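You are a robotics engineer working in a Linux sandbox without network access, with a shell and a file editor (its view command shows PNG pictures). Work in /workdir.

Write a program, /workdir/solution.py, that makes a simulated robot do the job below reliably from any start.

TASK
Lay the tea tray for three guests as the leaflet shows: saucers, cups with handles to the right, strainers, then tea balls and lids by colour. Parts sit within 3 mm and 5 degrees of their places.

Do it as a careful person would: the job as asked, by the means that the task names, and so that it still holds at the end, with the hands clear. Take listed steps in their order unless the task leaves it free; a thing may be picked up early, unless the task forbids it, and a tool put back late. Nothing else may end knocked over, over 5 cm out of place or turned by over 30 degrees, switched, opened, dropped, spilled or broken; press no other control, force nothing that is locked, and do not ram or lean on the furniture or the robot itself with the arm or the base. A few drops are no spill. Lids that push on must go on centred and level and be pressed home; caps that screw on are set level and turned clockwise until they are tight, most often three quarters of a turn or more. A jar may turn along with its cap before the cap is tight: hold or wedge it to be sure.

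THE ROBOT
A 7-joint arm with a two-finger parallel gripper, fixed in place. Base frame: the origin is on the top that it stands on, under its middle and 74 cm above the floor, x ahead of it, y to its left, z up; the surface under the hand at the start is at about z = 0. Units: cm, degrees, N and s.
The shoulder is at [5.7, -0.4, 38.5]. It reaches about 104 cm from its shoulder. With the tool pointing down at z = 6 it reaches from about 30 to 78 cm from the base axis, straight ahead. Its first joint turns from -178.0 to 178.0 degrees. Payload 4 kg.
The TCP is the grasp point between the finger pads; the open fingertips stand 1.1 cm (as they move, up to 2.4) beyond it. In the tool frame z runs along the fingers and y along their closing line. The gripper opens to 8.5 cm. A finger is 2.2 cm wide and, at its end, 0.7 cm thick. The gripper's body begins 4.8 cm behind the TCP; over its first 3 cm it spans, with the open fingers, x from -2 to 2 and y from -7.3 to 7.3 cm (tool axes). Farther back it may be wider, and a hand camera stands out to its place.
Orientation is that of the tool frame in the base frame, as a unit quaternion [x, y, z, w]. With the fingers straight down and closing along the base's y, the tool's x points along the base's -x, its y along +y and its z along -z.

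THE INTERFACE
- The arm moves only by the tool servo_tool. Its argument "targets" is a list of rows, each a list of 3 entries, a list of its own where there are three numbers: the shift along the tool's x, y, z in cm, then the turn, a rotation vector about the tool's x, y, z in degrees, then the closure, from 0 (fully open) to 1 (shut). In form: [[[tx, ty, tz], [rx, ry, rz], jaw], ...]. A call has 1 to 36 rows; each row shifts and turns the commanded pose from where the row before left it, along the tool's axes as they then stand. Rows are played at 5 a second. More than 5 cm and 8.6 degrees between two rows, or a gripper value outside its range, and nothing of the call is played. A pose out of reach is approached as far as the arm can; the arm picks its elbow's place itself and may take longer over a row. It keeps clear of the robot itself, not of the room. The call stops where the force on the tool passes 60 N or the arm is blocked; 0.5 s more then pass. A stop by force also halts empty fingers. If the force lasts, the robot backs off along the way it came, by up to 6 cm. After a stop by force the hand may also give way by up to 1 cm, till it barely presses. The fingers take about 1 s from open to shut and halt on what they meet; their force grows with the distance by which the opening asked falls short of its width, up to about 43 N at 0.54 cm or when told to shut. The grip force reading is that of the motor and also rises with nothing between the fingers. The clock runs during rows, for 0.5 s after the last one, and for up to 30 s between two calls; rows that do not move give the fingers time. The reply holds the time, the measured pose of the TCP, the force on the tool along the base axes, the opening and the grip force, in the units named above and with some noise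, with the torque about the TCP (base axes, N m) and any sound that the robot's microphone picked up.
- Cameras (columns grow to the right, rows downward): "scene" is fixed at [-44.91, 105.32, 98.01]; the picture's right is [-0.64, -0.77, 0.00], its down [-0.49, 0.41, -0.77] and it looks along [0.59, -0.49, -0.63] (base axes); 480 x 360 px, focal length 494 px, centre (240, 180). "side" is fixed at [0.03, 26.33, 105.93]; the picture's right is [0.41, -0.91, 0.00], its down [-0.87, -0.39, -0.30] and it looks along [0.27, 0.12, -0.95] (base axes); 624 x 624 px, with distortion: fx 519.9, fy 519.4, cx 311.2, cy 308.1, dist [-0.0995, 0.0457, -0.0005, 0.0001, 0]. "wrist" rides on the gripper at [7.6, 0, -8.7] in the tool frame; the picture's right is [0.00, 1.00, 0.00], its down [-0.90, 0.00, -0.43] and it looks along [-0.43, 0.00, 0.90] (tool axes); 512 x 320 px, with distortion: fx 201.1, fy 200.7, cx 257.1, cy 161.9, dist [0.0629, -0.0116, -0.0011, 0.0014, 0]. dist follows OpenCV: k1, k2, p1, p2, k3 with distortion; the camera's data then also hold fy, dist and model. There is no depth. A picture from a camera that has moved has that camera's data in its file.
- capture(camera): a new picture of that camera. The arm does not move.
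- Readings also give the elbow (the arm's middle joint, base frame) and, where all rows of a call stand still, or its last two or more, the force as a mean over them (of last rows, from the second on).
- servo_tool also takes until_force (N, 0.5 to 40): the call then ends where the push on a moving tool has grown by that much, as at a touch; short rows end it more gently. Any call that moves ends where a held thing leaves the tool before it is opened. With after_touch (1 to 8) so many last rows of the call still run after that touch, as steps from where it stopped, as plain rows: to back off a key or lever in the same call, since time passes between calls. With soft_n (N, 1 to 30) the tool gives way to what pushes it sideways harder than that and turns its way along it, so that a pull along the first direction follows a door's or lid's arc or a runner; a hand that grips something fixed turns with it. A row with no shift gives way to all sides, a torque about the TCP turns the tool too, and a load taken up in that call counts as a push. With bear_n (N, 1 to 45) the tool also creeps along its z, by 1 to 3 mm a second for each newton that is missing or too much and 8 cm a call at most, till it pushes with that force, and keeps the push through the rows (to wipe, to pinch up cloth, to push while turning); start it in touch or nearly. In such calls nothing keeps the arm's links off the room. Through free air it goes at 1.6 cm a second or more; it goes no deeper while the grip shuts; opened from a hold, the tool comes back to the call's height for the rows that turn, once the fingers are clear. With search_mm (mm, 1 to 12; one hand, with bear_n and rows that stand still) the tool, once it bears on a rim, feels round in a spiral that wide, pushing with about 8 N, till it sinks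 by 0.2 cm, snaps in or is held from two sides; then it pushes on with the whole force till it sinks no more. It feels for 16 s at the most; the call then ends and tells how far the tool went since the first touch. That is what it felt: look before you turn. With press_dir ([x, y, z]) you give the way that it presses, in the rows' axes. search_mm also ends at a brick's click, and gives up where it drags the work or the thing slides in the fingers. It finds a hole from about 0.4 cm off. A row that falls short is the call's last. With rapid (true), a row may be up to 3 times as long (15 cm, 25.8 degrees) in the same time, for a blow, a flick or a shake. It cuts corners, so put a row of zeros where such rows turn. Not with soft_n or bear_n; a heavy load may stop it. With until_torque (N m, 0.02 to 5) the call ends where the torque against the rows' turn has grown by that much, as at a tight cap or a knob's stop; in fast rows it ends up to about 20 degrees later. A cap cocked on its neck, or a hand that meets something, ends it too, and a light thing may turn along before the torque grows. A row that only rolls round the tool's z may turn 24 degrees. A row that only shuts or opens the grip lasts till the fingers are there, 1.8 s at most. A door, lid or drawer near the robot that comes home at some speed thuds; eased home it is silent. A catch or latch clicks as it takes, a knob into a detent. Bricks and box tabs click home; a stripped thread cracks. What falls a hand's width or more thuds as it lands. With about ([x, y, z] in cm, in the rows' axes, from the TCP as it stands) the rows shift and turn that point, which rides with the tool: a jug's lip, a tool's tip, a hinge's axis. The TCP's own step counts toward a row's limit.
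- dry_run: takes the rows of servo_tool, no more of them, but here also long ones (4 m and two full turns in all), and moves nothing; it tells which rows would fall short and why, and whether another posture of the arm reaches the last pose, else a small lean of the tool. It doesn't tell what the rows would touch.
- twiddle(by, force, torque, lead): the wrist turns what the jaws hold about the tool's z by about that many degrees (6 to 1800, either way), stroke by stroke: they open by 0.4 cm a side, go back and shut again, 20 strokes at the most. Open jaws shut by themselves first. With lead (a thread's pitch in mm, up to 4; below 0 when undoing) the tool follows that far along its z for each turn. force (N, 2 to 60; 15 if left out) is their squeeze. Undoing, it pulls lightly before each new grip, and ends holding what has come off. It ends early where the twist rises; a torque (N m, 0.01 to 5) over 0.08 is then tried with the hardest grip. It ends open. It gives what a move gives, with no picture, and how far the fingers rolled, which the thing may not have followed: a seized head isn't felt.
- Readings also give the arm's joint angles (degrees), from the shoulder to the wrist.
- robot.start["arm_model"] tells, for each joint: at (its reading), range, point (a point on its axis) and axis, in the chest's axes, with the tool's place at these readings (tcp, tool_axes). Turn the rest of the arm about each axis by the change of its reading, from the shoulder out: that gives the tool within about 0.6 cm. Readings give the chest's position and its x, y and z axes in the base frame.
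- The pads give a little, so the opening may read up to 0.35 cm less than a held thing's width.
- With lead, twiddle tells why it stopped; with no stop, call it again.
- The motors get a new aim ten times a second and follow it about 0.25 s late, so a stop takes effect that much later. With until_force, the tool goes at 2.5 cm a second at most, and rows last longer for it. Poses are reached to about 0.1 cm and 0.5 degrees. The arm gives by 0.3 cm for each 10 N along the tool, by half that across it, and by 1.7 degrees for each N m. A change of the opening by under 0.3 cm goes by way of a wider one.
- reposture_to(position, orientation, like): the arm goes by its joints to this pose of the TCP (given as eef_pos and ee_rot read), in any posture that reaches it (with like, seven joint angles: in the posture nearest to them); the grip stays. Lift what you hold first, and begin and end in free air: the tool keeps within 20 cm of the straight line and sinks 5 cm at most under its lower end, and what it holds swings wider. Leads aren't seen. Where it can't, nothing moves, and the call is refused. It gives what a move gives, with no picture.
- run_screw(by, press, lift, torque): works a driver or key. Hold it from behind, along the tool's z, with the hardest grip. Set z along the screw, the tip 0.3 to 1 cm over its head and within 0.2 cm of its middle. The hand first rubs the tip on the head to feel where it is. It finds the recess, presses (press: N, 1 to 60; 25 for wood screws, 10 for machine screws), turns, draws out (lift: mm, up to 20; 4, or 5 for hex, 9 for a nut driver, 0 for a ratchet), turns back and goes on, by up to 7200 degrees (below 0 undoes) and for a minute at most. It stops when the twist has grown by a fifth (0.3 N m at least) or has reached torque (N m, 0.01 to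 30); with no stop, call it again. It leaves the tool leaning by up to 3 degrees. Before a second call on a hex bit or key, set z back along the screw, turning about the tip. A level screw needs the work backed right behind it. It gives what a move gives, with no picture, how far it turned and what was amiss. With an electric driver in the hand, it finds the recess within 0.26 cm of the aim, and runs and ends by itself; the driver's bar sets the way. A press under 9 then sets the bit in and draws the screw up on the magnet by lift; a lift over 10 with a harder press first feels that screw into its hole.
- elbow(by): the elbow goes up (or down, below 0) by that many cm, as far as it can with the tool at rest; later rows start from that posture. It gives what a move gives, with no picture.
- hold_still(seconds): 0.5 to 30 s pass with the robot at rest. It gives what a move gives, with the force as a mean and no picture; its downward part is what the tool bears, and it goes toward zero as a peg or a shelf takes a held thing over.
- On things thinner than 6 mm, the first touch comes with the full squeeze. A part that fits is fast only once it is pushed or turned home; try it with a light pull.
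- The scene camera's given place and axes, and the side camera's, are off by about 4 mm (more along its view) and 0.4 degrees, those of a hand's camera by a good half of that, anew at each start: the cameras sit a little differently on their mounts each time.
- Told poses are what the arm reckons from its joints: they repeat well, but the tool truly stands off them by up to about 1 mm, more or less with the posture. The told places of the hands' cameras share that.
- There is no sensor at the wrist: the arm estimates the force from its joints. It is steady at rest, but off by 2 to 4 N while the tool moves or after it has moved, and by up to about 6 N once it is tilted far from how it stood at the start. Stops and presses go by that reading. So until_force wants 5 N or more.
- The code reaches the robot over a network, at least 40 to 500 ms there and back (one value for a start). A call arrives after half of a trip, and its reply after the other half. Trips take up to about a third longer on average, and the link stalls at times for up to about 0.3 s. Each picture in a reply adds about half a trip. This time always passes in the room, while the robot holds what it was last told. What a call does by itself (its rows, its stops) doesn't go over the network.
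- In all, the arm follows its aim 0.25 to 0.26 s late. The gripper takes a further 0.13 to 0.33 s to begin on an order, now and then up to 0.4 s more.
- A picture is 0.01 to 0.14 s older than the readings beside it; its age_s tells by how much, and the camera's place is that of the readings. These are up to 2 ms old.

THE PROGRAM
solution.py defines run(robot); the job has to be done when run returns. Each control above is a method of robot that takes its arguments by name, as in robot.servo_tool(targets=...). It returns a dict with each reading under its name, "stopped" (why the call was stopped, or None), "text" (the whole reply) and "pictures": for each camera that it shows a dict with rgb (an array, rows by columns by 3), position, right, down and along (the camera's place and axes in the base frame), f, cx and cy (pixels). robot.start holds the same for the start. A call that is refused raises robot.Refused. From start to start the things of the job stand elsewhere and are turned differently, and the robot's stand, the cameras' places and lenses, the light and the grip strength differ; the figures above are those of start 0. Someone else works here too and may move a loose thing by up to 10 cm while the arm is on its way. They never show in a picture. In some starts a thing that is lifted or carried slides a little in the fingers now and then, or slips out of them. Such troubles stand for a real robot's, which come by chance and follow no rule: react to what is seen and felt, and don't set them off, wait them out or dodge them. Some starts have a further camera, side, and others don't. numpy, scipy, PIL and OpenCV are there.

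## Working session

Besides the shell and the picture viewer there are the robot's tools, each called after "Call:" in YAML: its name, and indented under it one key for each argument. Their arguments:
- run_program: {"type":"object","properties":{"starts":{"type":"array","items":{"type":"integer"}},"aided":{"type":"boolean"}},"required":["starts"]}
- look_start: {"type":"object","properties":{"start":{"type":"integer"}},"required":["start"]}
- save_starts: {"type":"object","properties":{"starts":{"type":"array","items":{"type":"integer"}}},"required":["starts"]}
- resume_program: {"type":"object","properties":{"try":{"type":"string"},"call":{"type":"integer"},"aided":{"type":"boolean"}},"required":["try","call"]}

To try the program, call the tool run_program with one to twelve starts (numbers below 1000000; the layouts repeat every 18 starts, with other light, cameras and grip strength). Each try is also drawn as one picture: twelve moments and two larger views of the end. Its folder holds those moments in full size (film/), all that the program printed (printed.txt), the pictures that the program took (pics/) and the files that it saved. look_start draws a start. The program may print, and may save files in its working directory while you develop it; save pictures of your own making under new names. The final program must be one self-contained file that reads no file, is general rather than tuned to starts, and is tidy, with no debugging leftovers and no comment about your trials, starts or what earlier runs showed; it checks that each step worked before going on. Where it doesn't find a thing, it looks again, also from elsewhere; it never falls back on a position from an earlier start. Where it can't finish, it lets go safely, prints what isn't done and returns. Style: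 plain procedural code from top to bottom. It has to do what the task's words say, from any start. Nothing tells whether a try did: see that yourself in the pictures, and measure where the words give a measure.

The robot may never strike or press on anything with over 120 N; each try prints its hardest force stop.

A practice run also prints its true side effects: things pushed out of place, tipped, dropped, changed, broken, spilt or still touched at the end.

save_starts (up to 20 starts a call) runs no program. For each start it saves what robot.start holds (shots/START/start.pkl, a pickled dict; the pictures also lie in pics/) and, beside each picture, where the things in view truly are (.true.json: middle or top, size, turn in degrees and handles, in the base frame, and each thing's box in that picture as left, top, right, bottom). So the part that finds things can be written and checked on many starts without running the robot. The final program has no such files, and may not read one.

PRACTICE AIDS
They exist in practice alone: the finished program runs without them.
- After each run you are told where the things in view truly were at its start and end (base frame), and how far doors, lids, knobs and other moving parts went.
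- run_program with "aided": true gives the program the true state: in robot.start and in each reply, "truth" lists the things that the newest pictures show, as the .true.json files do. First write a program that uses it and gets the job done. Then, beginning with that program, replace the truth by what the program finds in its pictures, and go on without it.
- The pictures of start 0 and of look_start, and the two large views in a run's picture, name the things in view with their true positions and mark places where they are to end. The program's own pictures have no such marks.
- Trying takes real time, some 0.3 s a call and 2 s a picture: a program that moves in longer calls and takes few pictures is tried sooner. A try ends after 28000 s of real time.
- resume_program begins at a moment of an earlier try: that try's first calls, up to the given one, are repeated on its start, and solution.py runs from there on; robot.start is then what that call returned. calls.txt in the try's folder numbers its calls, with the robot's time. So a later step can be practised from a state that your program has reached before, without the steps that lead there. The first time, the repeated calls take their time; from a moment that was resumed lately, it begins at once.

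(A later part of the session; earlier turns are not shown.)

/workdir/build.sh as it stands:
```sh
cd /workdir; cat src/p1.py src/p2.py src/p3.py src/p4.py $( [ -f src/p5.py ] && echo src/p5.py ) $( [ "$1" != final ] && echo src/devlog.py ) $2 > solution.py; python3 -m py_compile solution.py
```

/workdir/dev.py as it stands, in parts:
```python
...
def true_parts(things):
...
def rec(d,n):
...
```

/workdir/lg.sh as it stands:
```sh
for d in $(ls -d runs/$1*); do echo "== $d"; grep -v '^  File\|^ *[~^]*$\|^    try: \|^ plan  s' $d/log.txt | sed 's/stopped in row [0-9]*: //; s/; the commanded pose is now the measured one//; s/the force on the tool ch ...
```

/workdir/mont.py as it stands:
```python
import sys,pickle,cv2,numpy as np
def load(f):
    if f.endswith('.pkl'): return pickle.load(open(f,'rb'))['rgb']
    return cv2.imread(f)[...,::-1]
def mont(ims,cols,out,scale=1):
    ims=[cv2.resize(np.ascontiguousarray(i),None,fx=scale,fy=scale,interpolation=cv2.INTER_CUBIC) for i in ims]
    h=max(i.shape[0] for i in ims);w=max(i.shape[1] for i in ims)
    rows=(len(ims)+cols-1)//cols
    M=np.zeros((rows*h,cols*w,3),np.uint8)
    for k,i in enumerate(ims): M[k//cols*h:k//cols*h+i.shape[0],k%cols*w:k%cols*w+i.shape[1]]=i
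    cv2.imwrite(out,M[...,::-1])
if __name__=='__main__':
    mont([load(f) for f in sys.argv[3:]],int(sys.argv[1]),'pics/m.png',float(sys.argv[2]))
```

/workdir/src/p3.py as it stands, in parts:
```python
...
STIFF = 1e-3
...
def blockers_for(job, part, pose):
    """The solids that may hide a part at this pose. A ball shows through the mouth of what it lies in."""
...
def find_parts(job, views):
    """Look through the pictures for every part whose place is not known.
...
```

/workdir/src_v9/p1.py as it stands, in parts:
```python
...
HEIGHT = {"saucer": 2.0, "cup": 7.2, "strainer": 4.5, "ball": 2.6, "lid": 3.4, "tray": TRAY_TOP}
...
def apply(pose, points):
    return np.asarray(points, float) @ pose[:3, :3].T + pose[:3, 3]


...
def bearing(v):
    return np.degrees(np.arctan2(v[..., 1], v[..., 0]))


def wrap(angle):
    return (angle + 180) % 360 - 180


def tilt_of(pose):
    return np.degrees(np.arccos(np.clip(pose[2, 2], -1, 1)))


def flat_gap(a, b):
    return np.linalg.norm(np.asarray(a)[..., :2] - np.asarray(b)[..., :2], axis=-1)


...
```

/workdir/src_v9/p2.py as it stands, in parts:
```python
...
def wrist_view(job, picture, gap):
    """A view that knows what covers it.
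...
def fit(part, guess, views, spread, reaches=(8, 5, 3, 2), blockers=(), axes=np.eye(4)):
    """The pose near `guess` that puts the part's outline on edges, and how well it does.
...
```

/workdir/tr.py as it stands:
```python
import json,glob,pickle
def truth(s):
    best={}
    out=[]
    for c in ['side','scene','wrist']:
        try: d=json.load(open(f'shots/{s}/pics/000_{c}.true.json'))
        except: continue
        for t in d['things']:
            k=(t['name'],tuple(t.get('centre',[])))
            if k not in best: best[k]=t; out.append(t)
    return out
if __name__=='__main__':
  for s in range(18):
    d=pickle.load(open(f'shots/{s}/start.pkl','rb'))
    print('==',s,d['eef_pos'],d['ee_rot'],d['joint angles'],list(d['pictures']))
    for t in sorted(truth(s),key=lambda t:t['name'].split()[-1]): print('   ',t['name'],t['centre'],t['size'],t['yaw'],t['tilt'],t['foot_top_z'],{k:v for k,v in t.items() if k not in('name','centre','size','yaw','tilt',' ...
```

Call:
run_program:
  starts: [500,482,464,446,452,470]
  aided: true

```text
start 500: the program ran to its end; ended at 374 s after 201 calls; force stops 0; side effects: none; picture: runs/060_start500/film.png
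truly, at the start (base frame, cm): bamboo tea tray middle [37.8, 30.0, 2.4], turned -90.0 degrees; saucer middle [41.8, 65.0, 1.9], turned -90.0 degrees; yellow tea cup middle [25.0, -15.3, 2.3], turned 147.0 degrees; tea strainer middle [33.1, 2.2, 3.2], turned -175.0 degrees; yellow tea ball middle [15.9, 50.1, 2.2], turned 99.0 degrees; yellow cup lid middle [23.8, 25.7, 2.6], turned 95.0 degrees; saucer middle [29.3, 65.0, 1.9], turned -90.0 degrees; red tea cup middle [42.3, 6.2, 4.5], turned -90.0 degrees; tea strainer middle [22.3, 9.0, 3.2], turned -90.0 degrees; red tea ball middle [16.7, 56.4, 2.2], turned 173.0 degrees; red cup lid middle [20.4, 16.8, 2.6], turned -80.0 degrees; saucer middle [40.3, 53.5, 1.9], turned -90.0 degrees; green tea cup middle [48.5, -10.5, 4.5], turned 17.0 degrees; tea strainer middle [23.3, 0.1, 3.2], turned 110.0 degrees; green tea ball middle [27.0, 56.0, 2.2], turned -97.0 degrees; green cup lid middle [18.3, 37.6, 2.6], turned -180.0 degrees
truly, at the end (base frame, cm): bamboo tea tray middle [37.8, 30.0, 2.4], turned -90.0 degrees; saucer middle [37.7, 19.5, 2.5], turned -159.0 degrees; yellow tea cup middle [37.7, 39.2, 5.9], turned -90.0 degrees; tea strainer middle [33.1, 2.2, 3.2], turned -175.0 degrees; yellow tea ball middle [15.9, 50.1, 2.2], turned 99.0 degrees; yellow cup lid middle [23.8, 25.7, 2.6], turned 95.0 degrees; saucer middle [37.6, 40.5, 2.5], turned -158.0 degrees; red tea cup middle [37.7, 28.7, 5.9], turned -89.0 degrees; tea strainer middle [22.3, 9.0, 3.2], turned -90.0 degrees; red tea ball middle [16.7, 56.4, 2.2], turned 173.0 degrees; red cup lid middle [20.4, 16.8, 2.6], turned -80.0 degrees; saucer middle [37.7, 29.9, 2.5], turned -157.0 degrees; green tea cup middle [37.7, 18.3, 5.9],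 turned -90.0 degrees; tea strainer middle [23.3, 0.1, 3.2], turned 110.0 degrees; green tea ball middle [27.0, 56.0, 2.2], turned -97.0 degrees; green cup lid middle [18.3, 37.6, 2.6], turned -180.0 degrees
Looking again: stopped in row 10: the held thing left the tool; the commanded pose is now the measured one.
Not done: strainer for the yellow guest, strainer for the red guest, strainer for the green guest, ball for the yellow guest, ball for the red guest, ball for the green guest, lid for the yellow guest, lid for the red guest, lid for the green guest.

start 482: the program ran to its end; ended at 366 s after 172 calls; force stops 0; side effects: none; picture: runs/060_start482/film.png
truly, at the start (base frame, cm): bamboo tea tray middle [37.8, 30.0, 2.4], turned -90.0 degrees; saucer middle [41.8, 65.0, 1.9], turned -90.0 degrees; yellow tea cup middle [25.0, -15.3, 2.3], turned 147.0 degrees; tea strainer middle [33.1, 2.2, 3.2], turned -175.0 degrees; yellow tea ball middle [15.9, 50.1, 2.2], turned 99.0 degrees; yellow cup lid middle [23.8, 25.7, 2.6], turned 95.0 degrees; saucer middle [29.3, 65.0, 1.9], turned -90.0 degrees; red tea cup middle [42.3, 6.2, 4.5], turned -90.0 degrees; tea strainer middle [22.3, 9.0, 3.2], turned -90.0 degrees; red tea ball middle [16.7, 56.4, 2.2], turned 173.0 degrees; red cup lid middle [20.4, 16.8, 2.6], turned -80.0 degrees; saucer middle [40.3, 53.5, 1.9], turned -90.0 degrees; green tea cup middle [48.5, -10.5, 4.5], turned 17.0 degrees; tea strainer middle [23.3, 0.1, 3.2], turned 110.0 degrees; green tea ball middle [27.0, 56.0, 2.2], turned -97.0 degrees; green cup lid middle [18.3, 37.6, 2.6], turned -180.0 degrees
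truly, at the end (base frame, cm): bamboo tea tray middle [37.9, 30.0, 2.4], turned -90.0 degrees; saucer middle [37.7, 19.6, 2.5], turned -156.0 degrees; yellow tea cup middle [37.8, 39.0, 5.9], turned -90.0 degrees; tea strainer middle [33.1, 2.2, 3.2], turned -175.0 degrees; yellow tea ball middle [15.9, 50.1, 2.2], turned 99.0 degrees; yellow cup lid middle [23.8, 25.7, 2.6], turned 95.0 degrees; saucer middle [37.7, 40.3, 2.5], turned -158.0 degrees; red tea cup middle [37.7, 28.7, 5.9], turned -89.0 degrees; tea strainer middle [22.3, 9.0, 3.2], turned -90.0 degrees; red tea ball middle [16.7, 56.4, 2.2], turned 173.0 degrees; red cup lid middle [20.4, 16.8, 2.6], turned -80.0 degrees; saucer middle [37.7, 30.0, 2.5], turned -158.0 degrees; green tea cup middle [37.8, 18.3, 5.9], turned -90.0 degrees; tea strainer middle [23.3, 0.1, 3.2], turned 110.0 degrees; green tea ball middle [27.0, 56.0, 2.2], turned -97.0 degrees; green cup lid middle [18.3, 37.6, 2.6], turned -180.0 degrees
Not done: strainer for the yellow guest, strainer for the red guest, strainer for the green guest, ball for the yellow guest, ball for the red guest, ball for the green guest, lid for the yellow guest, lid for the red guest, lid for the green guest.

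start 464: the program ran to its end; ended at 380 s after 205 calls; force stops 0; side effects: none; picture: runs/060_start464/film.png
truly, at the start (base frame, cm): bamboo tea tray middle [37.8, 30.0, 2.4], turned -90.0 degrees; saucer middle [41.8, 65.0, 1.9], turned -90.0 degrees; yellow tea cup middle [25.0, -15.3, 2.3], turned 147.0 degrees; tea strainer middle [33.1, 2.2, 3.2], turned -175.0 degrees; yellow tea ball middle [15.9, 50.1, 2.2], turned 99.0 degrees; yellow cup lid middle [23.8, 25.7, 2.6], turned 95.0 degrees; saucer middle [29.3, 65.0, 1.9], turned -90.0 degrees; red tea cup middle [42.3, 6.2, 4.5], turned -90.0 degrees; tea strainer middle [22.3, 9.0, 3.2], turned -90.0 degrees; red tea ball middle [16.7, 56.4, 2.2], turned 173.0 degrees; red cup lid middle [20.4, 16.8, 2.6], turned -80.0 degrees; saucer middle [40.3, 53.5, 1.9], turned -90.0 degrees; green tea cup middle [48.5, -10.5, 4.5], turned 17.0 degrees; tea strainer middle [23.3, 0.1, 3.2], turned 110.0 degrees; green tea ball middle [27.0, 56.0, 2.2], turned -97.0 degrees; green cup lid middle [18.3, 37.6, 2.6], turned -180.0 degrees
truly, at the end (base frame, cm): bamboo tea tray middle [37.8, 30.0, 2.4], turned -90.0 degrees; saucer middle [37.6, 19.6, 2.5], turned -150.0 degrees; yellow tea cup middle [37.7, 39.1, 5.9], turned -89.0 degrees; tea strainer middle [33.1, 2.2, 3.2], turned -175.0 degrees; yellow tea ball middle [15.9, 50.1, 2.2], turned 99.0 degrees; yellow cup lid middle [23.8, 25.7, 2.6], turned 95.0 degrees; saucer middle [37.7, 40.4, 2.5], turned -158.0 degrees; red tea cup middle [37.7, 28.8, 5.9], turned -89.0 degrees; tea strainer middle [22.3, 9.0, 3.2], turned -90.0 degrees; red tea ball middle [16.7, 56.4, 2.2], turned 173.0 degrees; red cup lid middle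 [20.4, 16.8, 2.6], turned -80.0 degrees; saucer middle [37.6, 30.0, 2.5], turned -158.0 degrees; green tea cup middle [37.7, 18.2, 5.9], turned -90.0 degrees; tea strainer middle [23.3, 0.1, 3.2], turned 110.0 degrees; green tea ball middle [27.0, 56.0, 2.2], turned -97.0 degrees; green cup lid middle [18.3, 37.6, 2.6], turned -180.0 degrees
Not done: strainer for the yellow guest, strainer for the red guest, strainer for the green guest, ball for the yellow guest, ball for the red guest, ball for the green guest, lid for the yellow guest, lid for the red guest, lid for the green guest.

start 446: the program ran to its end; ended at 320 s after 165 calls; force stops 0; side effects: none; picture: runs/060_start446/film.png
truly, at the start (base frame, cm): bamboo tea tray middle [37.8, 30.0, 2.4], turned -90.0 degrees; saucer middle [41.8, 65.0, 1.9], turned -90.0 degrees; yellow tea cup middle [25.0, -15.3, 2.3], turned 147.0 degrees; tea strainer middle [33.1, 2.2, 3.2], turned -175.0 degrees; yellow tea ball middle [15.9, 50.1, 2.2], turned 99.0 degrees; yellow cup lid middle [23.8, 25.7, 2.6], turned 95.0 degrees; saucer middle [29.3, 65.0, 1.9], turned -90.0 degrees; red tea cup middle [42.3, 6.2, 4.5], turned -90.0 degrees; tea strainer middle [22.3, 9.0, 3.2], turned -90.0 degrees; red tea ball middle [16.7, 56.4, 2.2], turned 173.0 degrees; red cup lid middle [20.4, 16.8, 2.6], turned -80.0 degrees; saucer middle [40.3, 53.5, 1.9], turned -90.0 degrees; green tea cup middle [48.5, -10.5, 4.5], turned 17.0 degrees; tea strainer middle [23.3, 0.1, 3.2], turned 110.0 degrees; green tea ball middle [27.0, 56.0, 2.2], turned -97.0 degrees; green cup lid middle [18.3, 37.6, 2.6], turned -180.0 degrees
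truly, at the end (base frame, cm): bamboo tea tray middle [37.8, 30.0, 2.4], turned -90.0 degrees; saucer middle [37.7, 19.6, 2.5], turned -156.0 degrees; yellow tea cup middle [37.8, 39.2, 5.9], turned -89.0 degrees; tea strainer middle [33.1, 2.2, 3.2], turned -175.0 degrees; yellow tea ball middle [15.9, 50.1, 2.2], turned 99.0 degrees; yellow cup lid middle [23.8, 25.7, 2.6], turned 95.0 degrees; saucer middle [37.6, 40.5, 2.5], turned -157.0 degrees; red tea cup middle [37.7, 28.7, 5.9], turned -90.0 degrees; tea strainer middle [22.3, 9.0, 3.2], turned -90.0 degrees; red tea ball middle [16.7, 56.4, 2.2], turned 173.0 degrees; red cup lid middle [20.4, 16.8, 2.6], turned -80.0 degrees; saucer middle [37.6, 30.1, 2.5], turned -158.0 degrees; green tea cup middle [37.8, 18.3, 5.9], turned -90.0 degrees; tea strainer middle [23.3, 0.1, 3.2], turned 110.0 degrees; green tea ball middle [27.0, 56.0, 2.2], turned -97.0 degrees; green cup lid middle [18.3, 37.6, 2.6], turned -180.0 degrees
Not done: strainer for the yellow guest, strainer for the red guest, strainer for the green guest, ball for the yellow guest, ball for the red guest, ball for the green guest, lid for the yellow guest, lid for the red guest, lid for the green guest.

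start 452: the program ran to its end; ended at 382 s after 189 calls; force stops 0; side effects: none; picture: runs/060_start452/film.png
truly, at the start (base frame, cm): bamboo tea tray middle [55.0, 1.6, 2.4], turned -135.0 degrees; saucer middle [82.6, 23.5, 1.9], turned -135.0 degrees; yellow tea cup middle [24.4, -19.5, 4.5], turned -3.0 degrees; tea strainer middle [36.7, -11.5, 3.2], turned -73.0 degrees; yellow tea ball middle [52.3, 32.7, 1.3], turned 67.0 degrees; yellow cup lid middle [47.9, 11.5, 2.6], turned -179.0 degrees; saucer middle [73.8, 32.3, 1.9], turned -135.0 degrees; red tea cup middle [41.4, -21.6, 4.5], turned 137.0 degrees; tea strainer middle [29.2, -2.3, 3.2], turned -135.0 degrees; red tea ball middle [62.3, 37.8, 2.2], turned 136.0 degrees; red cup lid middle [34.2, 7.9, 2.6], turned 82.0 degrees; saucer middle [73.4, 16.4, 1.9], turned -135.0 degrees; green tea cup middle [41.0, -36.7, 3.7], turned -133.0 degrees; tea strainer middle [21.8, -8.3, 3.2], turned -135.0 degrees; green tea ball middle [64.9, 24.9, 2.4], turned -135.0 degrees; green cup lid middle [53.7, 19.1, 2.6], turned 112.0 degrees
truly, at the end (base frame, cm): bamboo tea tray middle [55.1, 1.5, 2.4], turned -135.0 degrees; saucer middle [47.6, -5.6, 2.5], turned 161.0 degrees; yellow tea cup middle [61.4, 8.0, 5.9], turned -135.0 degrees; tea strainer middle [36.7, -11.5, 3.2], turned -73.0 degrees; yellow tea ball middle [52.3, 32.7, 1.3], turned 67.0 degrees; yellow cup lid middle [47.9, 11.5, 2.6], turned -179.0 degrees; saucer middle [54.9, 1.7, 2.5], turned 82.0 degrees; red tea cup middle [54.1, 0.9, 5.9], turned -135.0 degrees; tea strainer middle [29.2, -2.3, 3.2], turned -135.0 degrees; red tea ball middle [62.3, 37.7, 2.2], turned 136.0 degrees; red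 cup lid middle [34.2, 7.9, 2.6], turned 82.0 degrees; saucer middle [62.3, 9.0, 2.5], turned -32.0 degrees; green tea cup middle [46.7, -6.5, 5.9], turned -135.0 degrees; tea strainer middle [21.8, -8.3, 3.2], turned -135.0 degrees; green tea ball middle [64.9, 24.9, 2.4], turned -135.0 degrees; green cup lid middle [53.7, 19.1, 2.6], turned 112.0 degrees
Looking again: the grip on the saucer has not held.
Not done: strainer for the yellow guest, strainer for the red guest, strainer for the green guest, ball for the yellow guest, ball for the red guest, ball for the green guest, lid for the yellow guest, lid for the red guest, lid for the green guest.

start 470: the program ran to its end; ended at 326 s after 163 calls; force stops 0; side effects: none; picture: runs/060_start470/film.png
truly, at the start (base frame, cm): bamboo tea tray middle [55.0, 1.6, 2.4], turned -135.0 degrees; saucer middle [82.6, 23.5, 1.9], turned -135.0 degrees; yellow tea cup middle [24.4, -19.5, 4.5], turned -3.0 degrees; tea strainer middle [36.7, -11.5, 3.2], turned -73.0 degrees; yellow tea ball middle [52.3, 32.7, 1.3], turned 67.0 degrees; yellow cup lid middle [47.9, 11.5, 2.6], turned -179.0 degrees; saucer middle [73.8, 32.3, 1.9], turned -135.0 degrees; red tea cup middle [41.4, -21.6, 4.5], turned 137.0 degrees; tea strainer middle [29.2, -2.3, 3.2], turned -135.0 degrees; red tea ball middle [62.3, 37.8, 2.2], turned 136.0 degrees; red cup lid middle [34.2, 7.9, 2.6], turned 82.0 degrees; saucer middle [73.4, 16.4, 1.9], turned -135.0 degrees; green tea cup middle [41.0, -36.7, 3.7], turned -133.0 degrees; tea strainer middle [21.8, -8.3, 3.2], turned -135.0 degrees; green tea ball middle [64.9, 24.9, 2.4], turned -135.0 degrees; green cup lid middle [53.7, 19.1, 2.6], turned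 112.0 degrees
truly, at the end (base frame, cm): bamboo tea tray middle [55.0, 1.5, 2.4], turned -135.0 degrees; saucer middle [47.6, -5.6, 2.5], turned 160.0 degrees; yellow tea cup middle [61.4, 8.1, 5.9], turned -134.0 degrees; tea strainer middle [36.7, -11.5, 3.2], turned -73.0 degrees; yellow tea ball middle [52.3, 32.7, 1.3], turned 67.0 degrees; yellow cup lid middle [47.9, 11.5, 2.6], turned -179.0 degrees; saucer middle [55.0, 1.7, 2.5], turned 158.0 degrees; red tea cup middle [54.2, 0.9, 5.9], turned -135.0 degrees; tea strainer middle [29.2, -2.3, 3.2], turned -135.0 degrees; red tea ball middle [62.3, 37.8, 2.2], turned 136.0 degrees; red cup lid middle [34.2, 7.9, 2.6], turned 82.0 degrees; saucer middle [62.3, 9.0, 2.5], turned 160.0 degrees; green tea cup middle [46.7, -6.6, 5.9], turned -134.0 degrees; tea strainer middle [21.8, -8.3, 3.2], turned -135.0 degrees; green tea ball middle [64.9, 24.9, 2.4], turned -135.0 degrees; green cup lid middle [53.7, 19.1, 2.6], turned 112.0 degrees
Not done: strainer for the yellow guest, strainer for the red guest, strainer for the green guest, ball for the yellow guest, ball for the red guest, ball for the green guest, lid for the yellow guest, lid for the red guest, lid for the green guest.
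```

```bash
cd /workdir && sh lg.sh 060_start500 | grep -B7 -A3 "!! travel" | cut -c1-190; cat > /tmp/t5.py <<'E'
exec(open('dev.py').read())
import os
from multiprocessing import Pool
def one(d):
    out=[]
    try:
        R=[rec(d,i) for i in range(9)]
    except Exception as e: return []
    k=[i for i,(a,b) in enumerate(R) if any(p.pose is not None for p in a.parts)]
    if not k or k[0]<6: return []
    k=k[0]; j=R[k][0]; j.held=None
    vs=[wrist_view(j,b.picture,8.5) for a,b in R[:k]]
    for p in j.parts: p.pose=None; p.place=None
    find_parts(j,vs)
    s=int(d.split('start')[1]); T=true_parts(truth(s%18))
    for p in j.parts:
        if p.pose is None: out.append(f'{d[5:]} L{s%18} {p.colour} {p.kind} MISSING');continue
        c=apply(p.pose,[1.25*(p.kind=='cup'),0,HEIGHT[p.kind]/2])
        q=min([q for q in T if q.kind==p.kind and q.colour==p.colour],key=lambda q:flat_gap(q.t['centre'],c))
        r=fit(p,p.pose,vs,[STIFF]*6,(2,),blockers_for(j,p,p.pose));e=c-q.t['centre']
        dy=round(wrap(bearing(p.pose[:3,0])-q.t['yaw'])) if p.kind=='cup' else 0
        if np.abs(e).max()>.8 or abs(tilt_of(p.pose)-q.tilt)>8 or abs(dy)>12 or r.score<.62:
            out.append(f'{d[5:]} L{s%18} {p.colour} {p.kind} {e} tilt {tilt_of(p.pose):.0f}/{q.tilt} yaw {dy} s{r.score:.2f}/{r.seen:.1f}')
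    return out
if __name__=='__main__':
    D={}
    for d in sorted(glob.glob('runs/04[49]_*')+glob.glob('runs/045_*')+glob.glob('runs/05[0156]_*')+glob.glob('runs/060_*')): D[d.split('start')[1]]=d
    print(len(D))
    with Pool(2) as P:
        for o in P.imap(one,D.values()):
            for l in o: print(l,flush=True)
E
OMP_NUM_THREADS=1 timeout 570 python3 /tmp/t5.py
```

```text
 touch 0.04 [1.4, -0.3, -1.8] [ 45. 42. 4. -45. -0. 0.]
 centre [ 0.03 -0.04 0.02] 6 
 seated saucer v17 s0.99/1.00 d [-0. 0.04 0.06] err [-0.09 -0.03 0.06] tilt 0.0/0
 INPLACE saucer [0.03 0.03] tilt 0.0 
HOVER saucer [41.8 64.9 0.9] polar [61. 72. 3. -1. -0. -0.] t 127.5 [ 50 42 5 114 -8 24 -39]
 refit saucer v18 s1.00/1.00 d [0.03 0.01 0.05] err [ 0.01 -0.06 0.05] tilt 0.0/0
 held v19 0.99 d [ 0.07 -0. 0.02] [ 0. -0. 0.] err [-0.03 -0.09 0.05] tilt 0.6/1 gap 8.48 37.1
!! travel: the held thing left the tool stopped in row 10: the held thing left the tool; the commanded pose is now the measured one [ 50 52 -2 89 3 38 -21]
 follow v21 s0.93/1.72 [37.59 30. ] -90.02 [0. 0.]
 found [(' saucer', [41.2, 54.1, 0.9], 'err [-0.03 0.01 0. ] tilt 0.0/0')] v21
 review lost [] v21 
56
044_start107 L17 yellow cup [-0.36 -0.14 -0.9 ] tilt 0/0 yaw 0 s0.71/2.2
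044_start108 L0 green cup [-0.43 -0.01  0.9 ] tilt 0/0 yaw -1 s0.75/1.0
```

```bash
cd /workdir && cp -r src src_v10 && sh build.sh final && awk 'length>110{print FILENAME": "FNR}' solution.py; grep -c "truth\|pickle\|open(" solution.py; cp solution.py final_v2.py
```

```text
0
```

Call:
run_program:
  starts: [509,510,511,512,513,514,515,516,517,518]

```text
start 509: the program ran to its end; ended at 593 s after 336 calls; force stops 0; side effects: none; picture: runs/061_start509/film.png
truly, at the start (base frame, cm): bamboo tea tray middle [37.8, 40.0, 2.4], turned -90.0 degrees; saucer middle [41.8, 75.0, 1.9], turned -90.0 degrees; yellow tea cup middle [33.6, 7.7, 4.5], turned -100.0 degrees; tea strainer middle [32.3, 17.5, 3.2], turned -90.0 degrees; yellow tea ball middle [11.1, 59.7, 1.3], turned -111.0 degrees; yellow cup lid middle [26.4, 41.8, 2.6], turned -88.0 degrees; saucer middle [29.3, 75.0, 1.9], turned -90.0 degrees; red tea cup middle [42.3, 16.2, 4.5], turned -90.0 degrees; tea strainer middle [21.3, 24.2, 3.2], turned -132.0 degrees; red tea ball middle [19.0, 64.4, 2.2], turned 124.0 degrees; red cup lid middle [14.1, 36.4, 2.2], turned 79.0 degrees; saucer middle [40.3, 63.5, 1.9], turned -90.0 degrees; green tea cup middle [42.3, 5.2, 4.5], turned -90.0 degrees; tea strainer middle [23.1, 8.8, 3.2], turned 122.0 degrees; green tea ball middle [31.3, 61.6, 2.2], turned -140.0 degrees; green cup lid middle [24.1, 55.3, 2.6], turned -104.0 degrees
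truly, at the end (base frame, cm): bamboo tea tray middle [37.8, 40.0, 2.4], turned -90.0 degrees; saucer middle [37.7, 29.6, 2.5], turned -155.0 degrees; yellow tea cup middle [37.7, 49.2, 5.9], turned -89.0 degrees; tea strainer middle [37.6, 50.4, 8.1], turned -66.0 degrees; yellow tea ball middle [37.5, 50.4, 7.6], turned -139.0 degrees; yellow cup lid middle [37.6, 50.4, 11.4], turned -96.0 degrees; saucer middle [37.6, 40.0, 2.5], turned -162.0 degrees; red tea cup middle [37.7, 38.8, 5.9], turned -90.0 degrees; tea strainer middle [37.7, 40.0, 8.1], turned -136.0 degrees; red tea ball middle [37.8, 40.1, 7.6], turned 96.0 degrees; red cup lid middle [37.7, 40.0, 11.4], turned 50.0 degrees; saucer middle [37.7, 50.4, 2.5], turned -159.0 degrees; green tea cup middle [37.7, 28.3, 5.9], turned -89.0 degrees; tea strainer middle [37.6, 29.6, 8.1], turned 42.0 degrees; green tea ball middle [37.7, 29.7, 7.6], turned -163.0 degrees; green cup lid middle [37.6, 29.6, 11.4], turned -132.0 degrees
The tray is laid.

start 510: the program ran to its end; ended at 581 s after 340 calls; force stops 0; side effects: none; picture: runs/061_start510/film.png
truly, at the start (base frame, cm): bamboo tea tray middle [37.8, 30.0, 2.4], turned -90.0 degrees; saucer middle [41.8, 65.0, 1.9], turned -90.0 degrees; yellow tea cup middle [33.9, -5.9, 4.5], turned -106.0 degrees; tea strainer middle [32.3, 7.5, 3.2], turned -90.0 degrees; yellow tea ball middle [12.0, 43.7, 1.3], turned -91.0 degrees; yellow cup lid middle [12.8, 28.1, 1.7], turned -148.0 degrees; saucer middle [29.3, 65.0, 1.9], turned -90.0 degrees; red tea cup middle [42.3, 6.2, 4.5], turned -90.0 degrees; tea strainer middle [22.3, 9.0, 3.2], turned -90.0 degrees; red tea ball middle [15.9, 57.9, 2.2], turned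 -163.0 degrees; red cup lid middle [26.6, 20.3, 2.6], turned -145.0 degrees; saucer middle [40.3, 53.5, 1.9], turned -90.0 degrees; green tea cup middle [53.6, -1.1, 3.6], turned -115.0 degrees; tea strainer middle [20.7, 0.6, 3.2], turned -179.0 degrees; green tea ball middle [28.3, 53.5, 2.4], turned -90.0 degrees; green cup lid middle [26.5, 35.5, 2.6], turned -105.0 degrees
truly, at the end (base frame, cm): bamboo tea tray middle [37.8, 30.0, 2.4], turned -90.0 degrees; saucer middle [37.6, 19.6, 2.5], turned -154.0 degrees; yellow tea cup middle [37.7, 39.1, 5.9], turned -90.0 degrees; tea strainer middle [37.7, 40.4, 8.1], turned -53.0 degrees; yellow tea ball middle [37.6, 40.3, 7.6], turned -123.0 degrees; yellow cup lid middle [37.7, 40.4, 11.4], turned -172.0 degrees; saucer middle [37.6, 40.4, 2.5], turned -160.0 degrees; red tea cup middle [37.6, 28.6, 5.9], turned -89.0 degrees; tea strainer middle [37.6, 30.0, 8.1], turned -130.0 degrees; red tea ball middle [37.7, 30.1, 7.6], turned 161.0 degrees; red cup lid middle [37.6, 30.0, 11.4], turned -147.0 degrees; saucer middle [37.7, 29.9, 2.5], turned -158.0 degrees; green tea cup middle [37.8, 18.3, 5.9], turned -90.0 degrees; tea strainer middle [37.8, 19.6, 8.1], turned -152.0 degrees; green tea ball middle [37.8, 19.7, 7.6], turned -126.0 degrees; green cup lid middle [37.7, 19.6, 11.4], turned -134.0 degrees
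The tray is laid.

start 511: the program ran to its end; ended at 612 s after 342 calls; force stops 0; side effects: none; picture: runs/061_start511/film.png
truly, at the start (base frame, cm): bamboo tea tray middle [37.8, 40.0, 2.4], turned -90.0 degrees; saucer middle [41.8, 75.0, 1.9], turned -90.0 degrees; yellow tea cup middle [31.3, 5.2, 4.5], turned -90.0 degrees; tea strainer middle [32.3, 17.5, 3.2], turned -90.0 degrees; yellow tea ball middle [11.6, 57.1, 1.3], turned -137.0 degrees; yellow cup lid middle [12.1, 33.4, 1.7], turned 33.0 degrees; saucer middle [29.3, 75.0, 1.9], turned -90.0 degrees; red tea cup middle [42.3, 16.2, 4.5], turned -90.0 degrees; tea strainer middle [22.3, 19.0, 3.2], turned -90.0 degrees; red tea ball middle [18.6, 63.7, 2.2], turned -134.0 degrees; red cup lid middle [26.4, 27.3, 2.6], turned 14.0 degrees; saucer middle [40.3, 63.5, 1.9], turned -90.0 degrees; green tea cup middle [45.5, -4.0, 3.8], turned -32.0 degrees; tea strainer middle [22.9, 10.7, 3.2], turned -21.0 degrees; green tea ball middle [28.3, 63.5, 2.4], turned -90.0 degrees; green cup lid middle [14.5, 44.7, 2.3], turned -83.0 degrees
truly, at the end (base frame, cm): bamboo tea tray middle [37.9, 40.0, 2.4], turned -90.0 degrees; saucer middle [37.7, 29.5, 2.5], turned -153.0 degrees; yellow tea cup middle [37.7, 49.2, 5.9], turned -90.0 degrees; tea strainer middle [37.6, 50.4, 8.1], turned -66.0 degrees; yellow tea ball middle [37.6, 50.3, 7.6], turned -166.0 degrees; yellow cup lid middle [37.6, 50.4, 11.4], turned 10.0 degrees; saucer middle [37.6, 39.9, 2.5], turned -159.0 degrees; red tea cup middle [37.7, 38.7, 5.9], turned -89.0 degrees; tea strainer middle [37.7, 40.0, 8.1], turned -106.0 degrees; red tea ball middle [37.6, 39.9, 7.6], turned -162.0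 degrees; red cup lid middle [37.7, 40.0, 11.4], turned 13.0 degrees; saucer middle [37.7, 50.4, 2.5], turned -154.0 degrees; green tea cup middle [37.7, 28.4, 5.9], turned -91.0 degrees; tea strainer middle [37.7, 29.6, 8.1], turned 21.0 degrees; green tea ball middle [37.6, 29.5, 7.6], turned -119.0 degrees; green cup lid middle [37.7, 29.6, 11.4], turned -119.0 degrees
The tray is laid.

start 512: the program ran to its end; ended at 659 s after 382 calls; force stops 0; side effects: none; picture: runs/061_start512/film.png
truly, at the start (base frame, cm): bamboo tea tray middle [55.0, 1.6, 2.4], turned -135.0 degrees; saucer middle [82.6, 23.5, 1.9], turned -135.0 degrees; yellow tea cup middle [23.3, -24.4, 4.5], turned -141.0 degrees; tea strainer middle [35.2, -10.5, 3.2], turned -135.0 degrees; yellow tea ball middle [51.8, 32.3, 1.3], turned -144.0 degrees; yellow cup lid middle [46.5, 10.6, 2.6], turned -69.0 degrees; saucer middle [73.8, 32.3, 1.9], turned -135.0 degrees; red tea cup middle [42.4, -18.3, 4.5], turned -168.0 degrees; tea strainer middle [31.9, -1.6, 3.2], turned -43.0 degrees; red tea ball middle [57.6, 34.5, 2.2], turned 97.0 degrees; red cup lid middle [31.8, 12.1, 2.2], turned -166.0 degrees; saucer middle [73.4, 16.4, 1.9], turned -135.0 degrees; green tea cup middle [36.0, -29.4, 4.5], turned -80.0 degrees; tea strainer middle [25.7, -9.7, 3.2], turned 133.0 degrees; green tea ball middle [68.7, 24.7, 2.2], turned 29.0 degrees; green cup lid middle [54.0, 21.1, 2.6], turned -1.0 degrees
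truly, at the end (base frame, cm): bamboo tea tray middle [55.1, 1.5, 2.4], turned -135.0 degrees; saucer middle [47.6, -5.7, 2.5], turned 159.0 degrees; yellow tea cup middle [61.5, 8.1, 5.9], turned -135.0 degrees; tea strainer middle [62.3, 8.9, 8.1], turned -103.0 degrees; yellow tea ball middle [62.4, 8.9, 7.6], turned -96.0 degrees; yellow cup lid middle [62.4, 9.0, 11.4], turned -76.0 degrees; saucer middle [55.0, 1.6, 2.5], turned 157.0 degrees; red tea cup middle [54.2, 0.7, 5.9], turned -133.0 degrees; tea strainer middle [55.0, 1.7, 8.1], turned -38.0 degrees; red tea ball middle [55.0, 1.7, 7.6], turned 65.0 degrees; red cup lid middle [55.0, 1.6, 11.4], turned 165.0 degrees; saucer middle [62.4, 9.0, 2.5], turned 162.0 degrees; green tea cup middle [46.8, -6.6, 5.9], turned -134.0 degrees; tea strainer middle [47.6, -5.7, 8.1], turned 121.0 degrees; green tea ball middle [47.6, -5.7, 7.6], turned 0.0 degrees; green cup lid middle [47.7, -5.8, 11.4], turned -32.0 degrees
Looking again: the grip on the green cup has not held.
Looking again: the green cup is not where it was.
The tray is laid.

start 513: the program ran to its end; ended at 804 s after 368 calls; force stops 0; side effects: none; picture: runs/061_start513/film.png
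truly, at the start (base frame, cm): bamboo tea tray middle [37.8, 40.0, 2.4], turned -90.0 degrees; saucer middle [58.4, 71.9, 1.0], turned 21.0 degrees; yellow tea cup middle [32.6, 3.5, 4.5], turned -92.0 degrees; tea strainer middle [32.3, 17.5, 3.2], turned -90.0 degrees; yellow tea ball middle [21.3, 59.0, 2.4], turned -90.0 degrees; yellow cup lid middle [11.3, 52.2, 1.7], turned 71.0 degrees; saucer middle [29.3, 75.0, 1.9], turned -90.0 degrees; red tea cup middle [42.3, 16.2, 4.5], turned -90.0 degrees; tea strainer middle [22.3, 23.6, 3.2], turned 93.0 degrees; red tea ball middle [20.0, 63.3, 2.2], turned -61.0 degrees; red cup lid middle [20.9, 32.4, 2.6], turned -105.0 degrees; saucer middle [40.3, 63.5, 1.9], turned -90.0 degrees; green tea cup middle [46.0, 2.4, 4.5], turned -147.0 degrees; tea strainer middle [21.4, 6.7, 3.2], turned 39.0 degrees; green tea ball middle [32.8, 60.5, 2.2], turned 81.0 degrees; green cup lid middle [25.4, 50.1, 2.6], turned -70.0 degrees
truly, at the end (base frame, cm): bamboo tea tray middle [37.9, 40.0, 2.4], turned -90.0 degrees; saucer middle [37.7, 29.7, 2.5], turned -1.0 degrees; yellow tea cup middle [37.8, 49.2, 5.9], turned -90.0 degrees; tea strainer middle [37.7, 40.0, 8.1], turned -71.0 degrees; yellow tea ball middle [37.8, 50.6, 7.6], turned -110.0 degrees; yellow cup lid middle [37.8, 50.4, 11.4], turned 43.0 degrees; saucer middle [37.7, 40.0, 2.5], turned -160.0 degrees; red tea cup middle [37.7, 38.7, 5.9], turned -90.0 degrees; tea strainer middle [37.7, 50.4, 8.1], turned 91.0 degrees; red tea ball middle [37.7, 40.1, 7.6], turned -85.0 degrees; red cup lid middle [37.7, 40.0, 11.4], turned -116.0 degrees; saucer middle [37.7, 50.5, 2.5], turned -177.0 degrees; green tea cup middle [37.7, 28.4, 5.9],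 turned -91.0 degrees; tea strainer middle [37.7, 29.6, 8.1], turned 157.0 degrees; green tea ball middle [37.6, 29.8, 7.6], turned 55.0 degrees; green cup lid middle [37.7, 29.7, 11.4], turned -94.0 degrees
The tray is laid.

start 514: the program ran to its end; ended at 659 s after 364 calls; force stops 0; side effects: none; picture: runs/061_start514/film.png
truly, at the start (base frame, cm): bamboo tea tray middle [37.8, 35.0, 2.4], turned -90.0 degrees; saucer middle [41.8, 70.0, 1.9], turned -90.0 degrees; yellow tea cup middle [30.8, -5.3, 4.5], turned -72.0 degrees; tea strainer middle [34.4, 6.6, 3.2], turned 8.0 degrees; yellow tea ball middle [12.9, 50.9, 1.3], turned -98.0 degrees; yellow cup lid middle [14.6, 29.6, 2.3], turned -32.0 degrees; saucer middle [29.3, 70.0, 1.9], turned -90.0 degrees; red tea cup middle [42.3, 11.2, 4.5], turned -90.0 degrees; tea strainer middle [22.3, 14.0, 3.2], turned -90.0 degrees; red tea ball middle [12.9, 63.2, 1.3], turned -119.0 degrees; red cup lid middle [24.9, 24.6, 2.6], turned 28.0 degrees; saucer middle [40.3, 58.5, 1.9], turned -90.0 degrees; green tea cup middle [57.1, 7.6, 3.6], turned 78.0 degrees; tea strainer middle [21.3, 4.5, 3.2], turned -90.0 degrees; green tea ball middle [28.1, 53.1, 2.2], turned 37.0 degrees; green cup lid middle [18.5, 43.7, 2.6], turned -176.0 degrees
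truly, at the end (base frame, cm): bamboo tea tray middle [38.0, 34.9, 2.4], turned -90.0 degrees; saucer middle [37.7, 24.5, 2.5], turned -158.0 degrees; yellow tea cup middle [37.9, 44.0, 5.9], turned -90.0 degrees; tea strainer middle [37.8, 45.3, 8.1], turned 52.0 degrees; yellow tea ball middle [37.9, 45.3, 7.6], turned -61.0 degrees; yellow cup lid middle [37.8, 45.3, 11.4], turned -51.0 degrees; saucer middle [37.8, 34.9, 2.5], turned -162.0 degrees; red tea cup middle [37.8, 33.7, 5.9], turned -90.0 degrees; tea strainer middle [37.8, 34.9, 8.1], turned -145.0 degrees; red tea ball middle [37.8, 35.0, 7.6], turned -91.0 degrees; red cup lid middle [37.9, 34.9, 11.4], turned 25.0 degrees; saucer middle [37.8, 45.3, 2.5], turned -152.0 degrees; green tea cup middle [37.7, 23.3, 5.9], turned -90.0 degrees; tea strainer middle [37.7, 24.5, 8.1], turned -102.0 degrees; green tea ball middle [37.7, 24.4, 7.6], turned 5.0 degrees; green cup lid middle [37.6, 24.5, 11.4], turned 147.0 degrees
Looking again: the saucer is not where it was.
The tray is laid.

start 515: the program ran to its end; ended at 743 s after 383 calls; force stops 0; side effects: none; picture: runs/061_start515/film.png
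truly, at the start (base frame, cm): bamboo tea tray middle [37.8, 40.0, 2.4], turned -90.0 degrees; saucer middle [41.8, 75.0, 1.9], turned -90.0 degrees; yellow tea cup middle [31.3, 5.2, 4.5], turned -90.0 degrees; tea strainer middle [32.3, 17.5, 3.2], turned -90.0 degrees; yellow tea ball middle [21.8, 61.4, 2.2], turned 71.0 degrees; yellow cup lid middle [22.8, 40.0, 2.6], turned -90.0 degrees; saucer middle [29.3, 75.0, 1.9], turned -90.0 degrees; red tea cup middle [42.3, 16.2, 4.5], turned -90.0 degrees; tea strainer middle [23.2, 20.7, 3.2], turned -60.0 degrees; red tea ball middle [11.6, 68.3, 1.3], turned 98.0 degrees; red cup lid middle [19.0, 31.6, 2.6], turned 57.0 degrees; saucer middle [40.3, 63.5, 1.9], turned -90.0 degrees; green tea cup middle [42.4, -0.4, 4.5], turned -52.0 degrees; tea strainer middle [22.5, 6.3, 3.2], turned -168.0 degrees; green tea ball middle [30.0, 67.4, 2.2], turned -8.0 degrees; green cup lid middle [26.3, 49.2, 2.6], turned -20.0 degrees
truly, at the end (base frame, cm): bamboo tea tray middle [37.9, 40.1, 2.4], turned -90.0 degrees; saucer middle [37.7, 29.7, 2.5], turned -155.0 degrees; yellow tea cup middle [37.8, 49.2, 5.9], turned -89.0 degrees; tea strainer middle [37.8, 50.5, 8.1], turned -66.0 degrees; yellow tea ball middle [37.7, 50.5, 7.6], turned 51.0 degrees; yellow cup lid middle [37.8, 50.5, 11.4], turned -128.0 degrees; saucer middle [37.8, 40.1, 2.5], turned -163.0 degrees; red tea cup middle [37.8, 38.8, 5.9], turned -90.0 degrees; tea strainer middle [37.7, 40.1, 8.1], turned -60.0 degrees; red tea ball middle [37.8, 40.3, 7.6], turned 66.0 degrees; red cup lid middle [37.7, 40.1, 11.4], turned -23.0 degrees; saucer middle [37.7, 50.5, 2.5], turned 18.0 degrees; green tea cup middle [37.7, 28.4, 5.9],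 turned -91.0 degrees; tea strainer middle [37.7, 29.7, 8.1], turned -133.0 degrees; green tea ball middle [37.8, 29.7, 7.6], turned -37.0 degrees; green cup lid middle [37.7, 29.7, 11.4], turned -44.0 degrees
Looking again: stopped in row 8: the held thing left the tool; the commanded pose is now the measured one.
Looking again: stopped in row 6: the held thing left the tool; the commanded pose is now the measured one.
The tray is laid.

start 516: the program ran to its end; ended at 624 s after 351 calls; force stops 0; side effects: none; picture: runs/061_start516/film.png
truly, at the start (base frame, cm): bamboo tea tray middle [37.8, 35.0, 2.4], turned -90.0 degrees; saucer middle [41.8, 70.0, 1.9], turned -90.0 degrees; yellow tea cup middle [32.1, -7.4, 4.3], turned 60.0 degrees; tea strainer middle [32.3, 12.5, 3.2], turned -90.0 degrees; yellow tea ball middle [21.3, 54.0, 2.4], turned -90.0 degrees; yellow cup lid middle [20.3, 34.1, 2.6], turned -40.0 degrees; saucer middle [29.3, 70.0, 1.9], turned -90.0 degrees; red tea cup middle [42.3, 11.2, 4.5], turned -90.0 degrees; tea strainer middle [23.7, 15.3, 3.2], turned 17.0 degrees; red tea ball middle [16.1, 57.1, 2.2], turned -113.0 degrees; red cup lid middle [19.6, 24.4, 2.6], turned 76.0 degrees; saucer middle [40.3, 58.5, 1.9], turned -90.0 degrees; green tea cup middle [46.6, -3.2, 4.5], turned 37.0 degrees; tea strainer middle [24.6, 6.9, 3.2], turned 0.0 degrees; green tea ball middle [26.3, 56.6, 2.2], turned -28.0 degrees; green cup lid middle [21.5, 46.2, 2.6], turned 140.0 degrees
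truly, at the end (base frame, cm): bamboo tea tray middle [37.9, 35.0, 2.4], turned -90.0 degrees; saucer middle [37.7, 24.6, 2.5], turned -157.0 degrees; yellow tea cup middle [37.7, 44.1, 5.9], turned -89.0 degrees; tea strainer middle [37.7, 45.5, 8.1], turned -59.0 degrees; yellow tea ball middle [37.6, 45.4, 7.6], turned -110.0 degrees; yellow cup lid middle [37.7, 45.5, 11.4], turned -51.0 degrees; saucer middle [37.7, 35.0, 2.5], turned -161.0 degrees; red tea cup middle [37.7, 33.7, 5.9], turned -90.0 degrees; tea strainer middle [37.6, 34.9, 8.1], turned -8.0 degrees; red tea ball middle [37.6, 34.9, 7.6], turned -145.0 degrees; red cup lid middle [37.5, 34.9, 11.4], turned 72.0 degrees; saucer middle [37.6, 45.4, 2.5], turned -155.0 degrees; green tea cup middle [37.7, 23.4, 5.9], turned -90.0 degrees; tea strainer middle [37.6, 24.6, 8.1], turned -40.0 degrees; green tea ball middle [37.6, 24.7, 7.6], turned -64.0 degrees; green cup lid middle [37.6, 24.6, 11.4], turned 104.0 degrees
The tray is laid.

start 517: the program ran to its end; ended at 708 s after 413 calls; force stops 0; side effects: none; picture: runs/061_start517/film.png
truly, at the start (base frame, cm): bamboo tea tray middle [37.8, 40.0, 2.4], turned -90.0 degrees; saucer middle [41.8, 75.0, 1.9], turned -90.0 degrees; yellow tea cup middle [31.3, 5.2, 4.5], turned -90.0 degrees; tea strainer middle [29.8, 16.8, 3.2], turned 84.0 degrees; yellow tea ball middle [22.7, 61.7, 2.2], turned -56.0 degrees; yellow cup lid middle [25.8, 38.4, 2.6], turned 55.0 degrees; saucer middle [29.3, 75.0, 1.9], turned -90.0 degrees; red tea cup middle [42.1, 18.0, 4.5], turned -173.0 degrees; tea strainer middle [22.3, 19.0, 3.2], turned -90.0 degrees; red tea ball middle [16.1, 65.4, 2.2], turned 148.0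 degrees; red cup lid middle [8.0, 38.2, 1.7], turned -68.0 degrees; saucer middle [40.3, 63.5, 1.9], turned -90.0 degrees; green tea cup middle [42.3, 5.2, 4.5], turned -90.0 degrees; tea strainer middle [22.8, 4.5, 3.2], turned 86.0 degrees; green tea ball middle [31.1, 64.9, 2.2], turned -79.0 degrees; green cup lid middle [23.2, 51.4, 2.6], turned 147.0 degrees
truly, at the end (base frame, cm): bamboo tea tray middle [37.9, 40.0, 2.4], turned -90.0 degrees; saucer middle [37.7, 29.6, 2.5], turned -161.0 degrees; yellow tea cup middle [37.7, 49.1, 5.9], turned -91.0 degrees; tea strainer middle [37.7, 50.3, 8.1], turned 133.0 degrees; yellow tea ball middle [37.6, 50.4, 7.6], turned -76.0 degrees; yellow cup lid middle [37.7, 50.4, 11.4], turned 45.0 degrees; saucer middle [37.7, 40.0, 2.5], turned -163.0 degrees; red tea cup middle [37.7, 38.8, 5.9], turned -90.0 degrees; tea strainer middle [37.7, 40.0, 8.1], turned -79.0 degrees; red tea ball middle [37.8, 40.0, 7.6], turned 119.0 degrees; red cup lid middle [37.8, 40.0, 11.4], turned -105.0 degrees; saucer middle [37.7, 50.4, 2.5], turned -154.0 degrees; green tea cup middle [37.8, 28.3, 5.9], turned -90.0 degrees; tea strainer middle [37.7, 29.5, 8.1], turned 67.0 degrees; green tea ball middle [37.8, 29.6, 7.6], turned -103.0 degrees; green cup lid middle [37.7, 29.5, 11.4], turned 119.0 degrees
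The tray is laid.

start 518: the program ran to its end; ended at 722 s after 405 calls; force stops 0; side effects: none; picture: runs/061_start518/film.png
truly, at the start (base frame, cm): bamboo tea tray middle [37.8, 30.0, 2.4], turned -90.0 degrees; saucer middle [41.8, 65.0, 1.9], turned -90.0 degrees; yellow tea cup middle [25.0, -15.3, 2.3], turned 147.0 degrees; tea strainer middle [33.1, 2.2, 3.2], turned -175.0 degrees; yellow tea ball middle [15.9, 50.1, 2.2], turned 99.0 degrees; yellow cup lid middle [23.8, 25.7, 2.6], turned 95.0 degrees; saucer middle [29.3, 65.0, 1.9], turned -90.0 degrees; red tea cup middle [42.3, 6.2, 4.5], turned -90.0 degrees; tea strainer middle [22.3, 9.0, 3.2], turned -90.0 degrees; red tea ball middle [16.7, 56.4, 2.2], turned 173.0 degrees; red cup lid middle [20.4, 16.8, 2.6], turned -80.0 degrees; saucer middle [40.3, 53.5, 1.9], turned -90.0 degrees; green tea cup middle [48.5, -10.5, 4.5], turned 17.0 degrees; tea strainer middle [23.3, 0.1, 3.2], turned 110.0 degrees; green tea ball middle [27.0, 56.0, 2.2], turned -97.0 degrees; green cup lid middle [18.3, 37.6, 2.6], turned -180.0 degrees
truly, at the end (base frame, cm): bamboo tea tray middle [37.8, 30.0, 2.4], turned -90.0 degrees; saucer middle [37.6, 19.6, 2.5], turned -151.0 degrees; yellow tea cup middle [37.6, 39.1, 5.9], turned -90.0 degrees; tea strainer middle [37.5, 40.2, 8.1], turned -72.0 degrees; yellow tea ball middle [37.6, 40.3, 7.6], turned 70.0 degrees; yellow cup lid middle [37.5, 40.3, 11.4], turned 92.0 degrees; saucer middle [37.6, 40.3, 2.5], turned 14.0 degrees; red tea cup middle [37.6, 28.6, 5.9], turned -91.0 degrees; tea strainer middle [37.6, 29.9, 8.1], turned -31.0 degrees; red tea ball middle [37.5, 29.9, 7.6], turned 136.0 degrees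; red cup lid middle [37.6, 29.9, 11.4], turned -85.0 degrees; saucer middle [37.6, 30.0, 2.5], turned -158.0 degrees; green tea cup middle [37.7, 18.3, 5.9], turned -90.0 degrees; tea strainer middle [37.6, 19.6, 8.1], turned 71.0 degrees; green tea ball middle [37.6, 19.6, 7.6], turned -133.0 degrees; green cup lid middle [37.6, 19.7, 11.4], turned 139.0 degrees
Looking again: the grip on the strainer has not held.
The tray is laid.
```

```bash
cd /workdir && cmp solution.py final_v2.py && echo same && wc -l solution.py && python3 -m py_compile solution.py && grep -nE "open\(|pickle|truth|imwrite|np\.save|np\.load" solution.py; ls runs | tail -30; ls runs/061_start515; ls *.py
```

```text
same
1785 solution.py
056_start443
056_start444
056_start445
057_start445
058_start500
058_start501
058_start502
058_start503
058_start504
058_start505
058_start506
058_start507
058_start508
059_start500
060_start446
060_start452
060_start464
060_start470
060_start482
060_start500
061_start509
061_start510
061_start511
061_start512
061_start513
061_start514
061_start515
061_start516
061_start517
061_start518
calls.txt
film
film.png
pics
printed.txt
solution.py
base.py
cam.py
colstat.py
dev.py
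final_v1.py
final_v2.py
handchk.py
mont.py
ov.py
res.py
resume.py
solution.py
t1.py
t10.py
t11.py
t12.py
t13.py
t14.py
t15.py
t16.py
t17.py
t18.py
t19.py
t2.py
t20.py
t21.py
t22.py
t23.py
t24.py
t25.py
t26.py
t27.py
t28.py
t29.py
t3.py
t30.py
t31.py
t32.py
t33.py
t34.py
t35.py
t36.py
t37.py
t38.py
t39.py
t4.py
t40.py
t41.py
t42.py
t43.py
t44.py
t45.py
t46.py
t47.py
t48.py
t49.py
t5.py
t50.py
t51.py
t52.py
t53.py
t54.py
t55.py
t56.py
t57.py
t58.py
t59.py
t6.py
t60.py
t61.py
t62.py
t63.py
t64.py
t65.py
t66.py
t67.py
t68.py
t69.py
t7.py
t70.py
t71.py
t72.py
t73.py
t74.py
t75.py
t8.py
t9.py
tr.py
vview.py
x_stress.py
```

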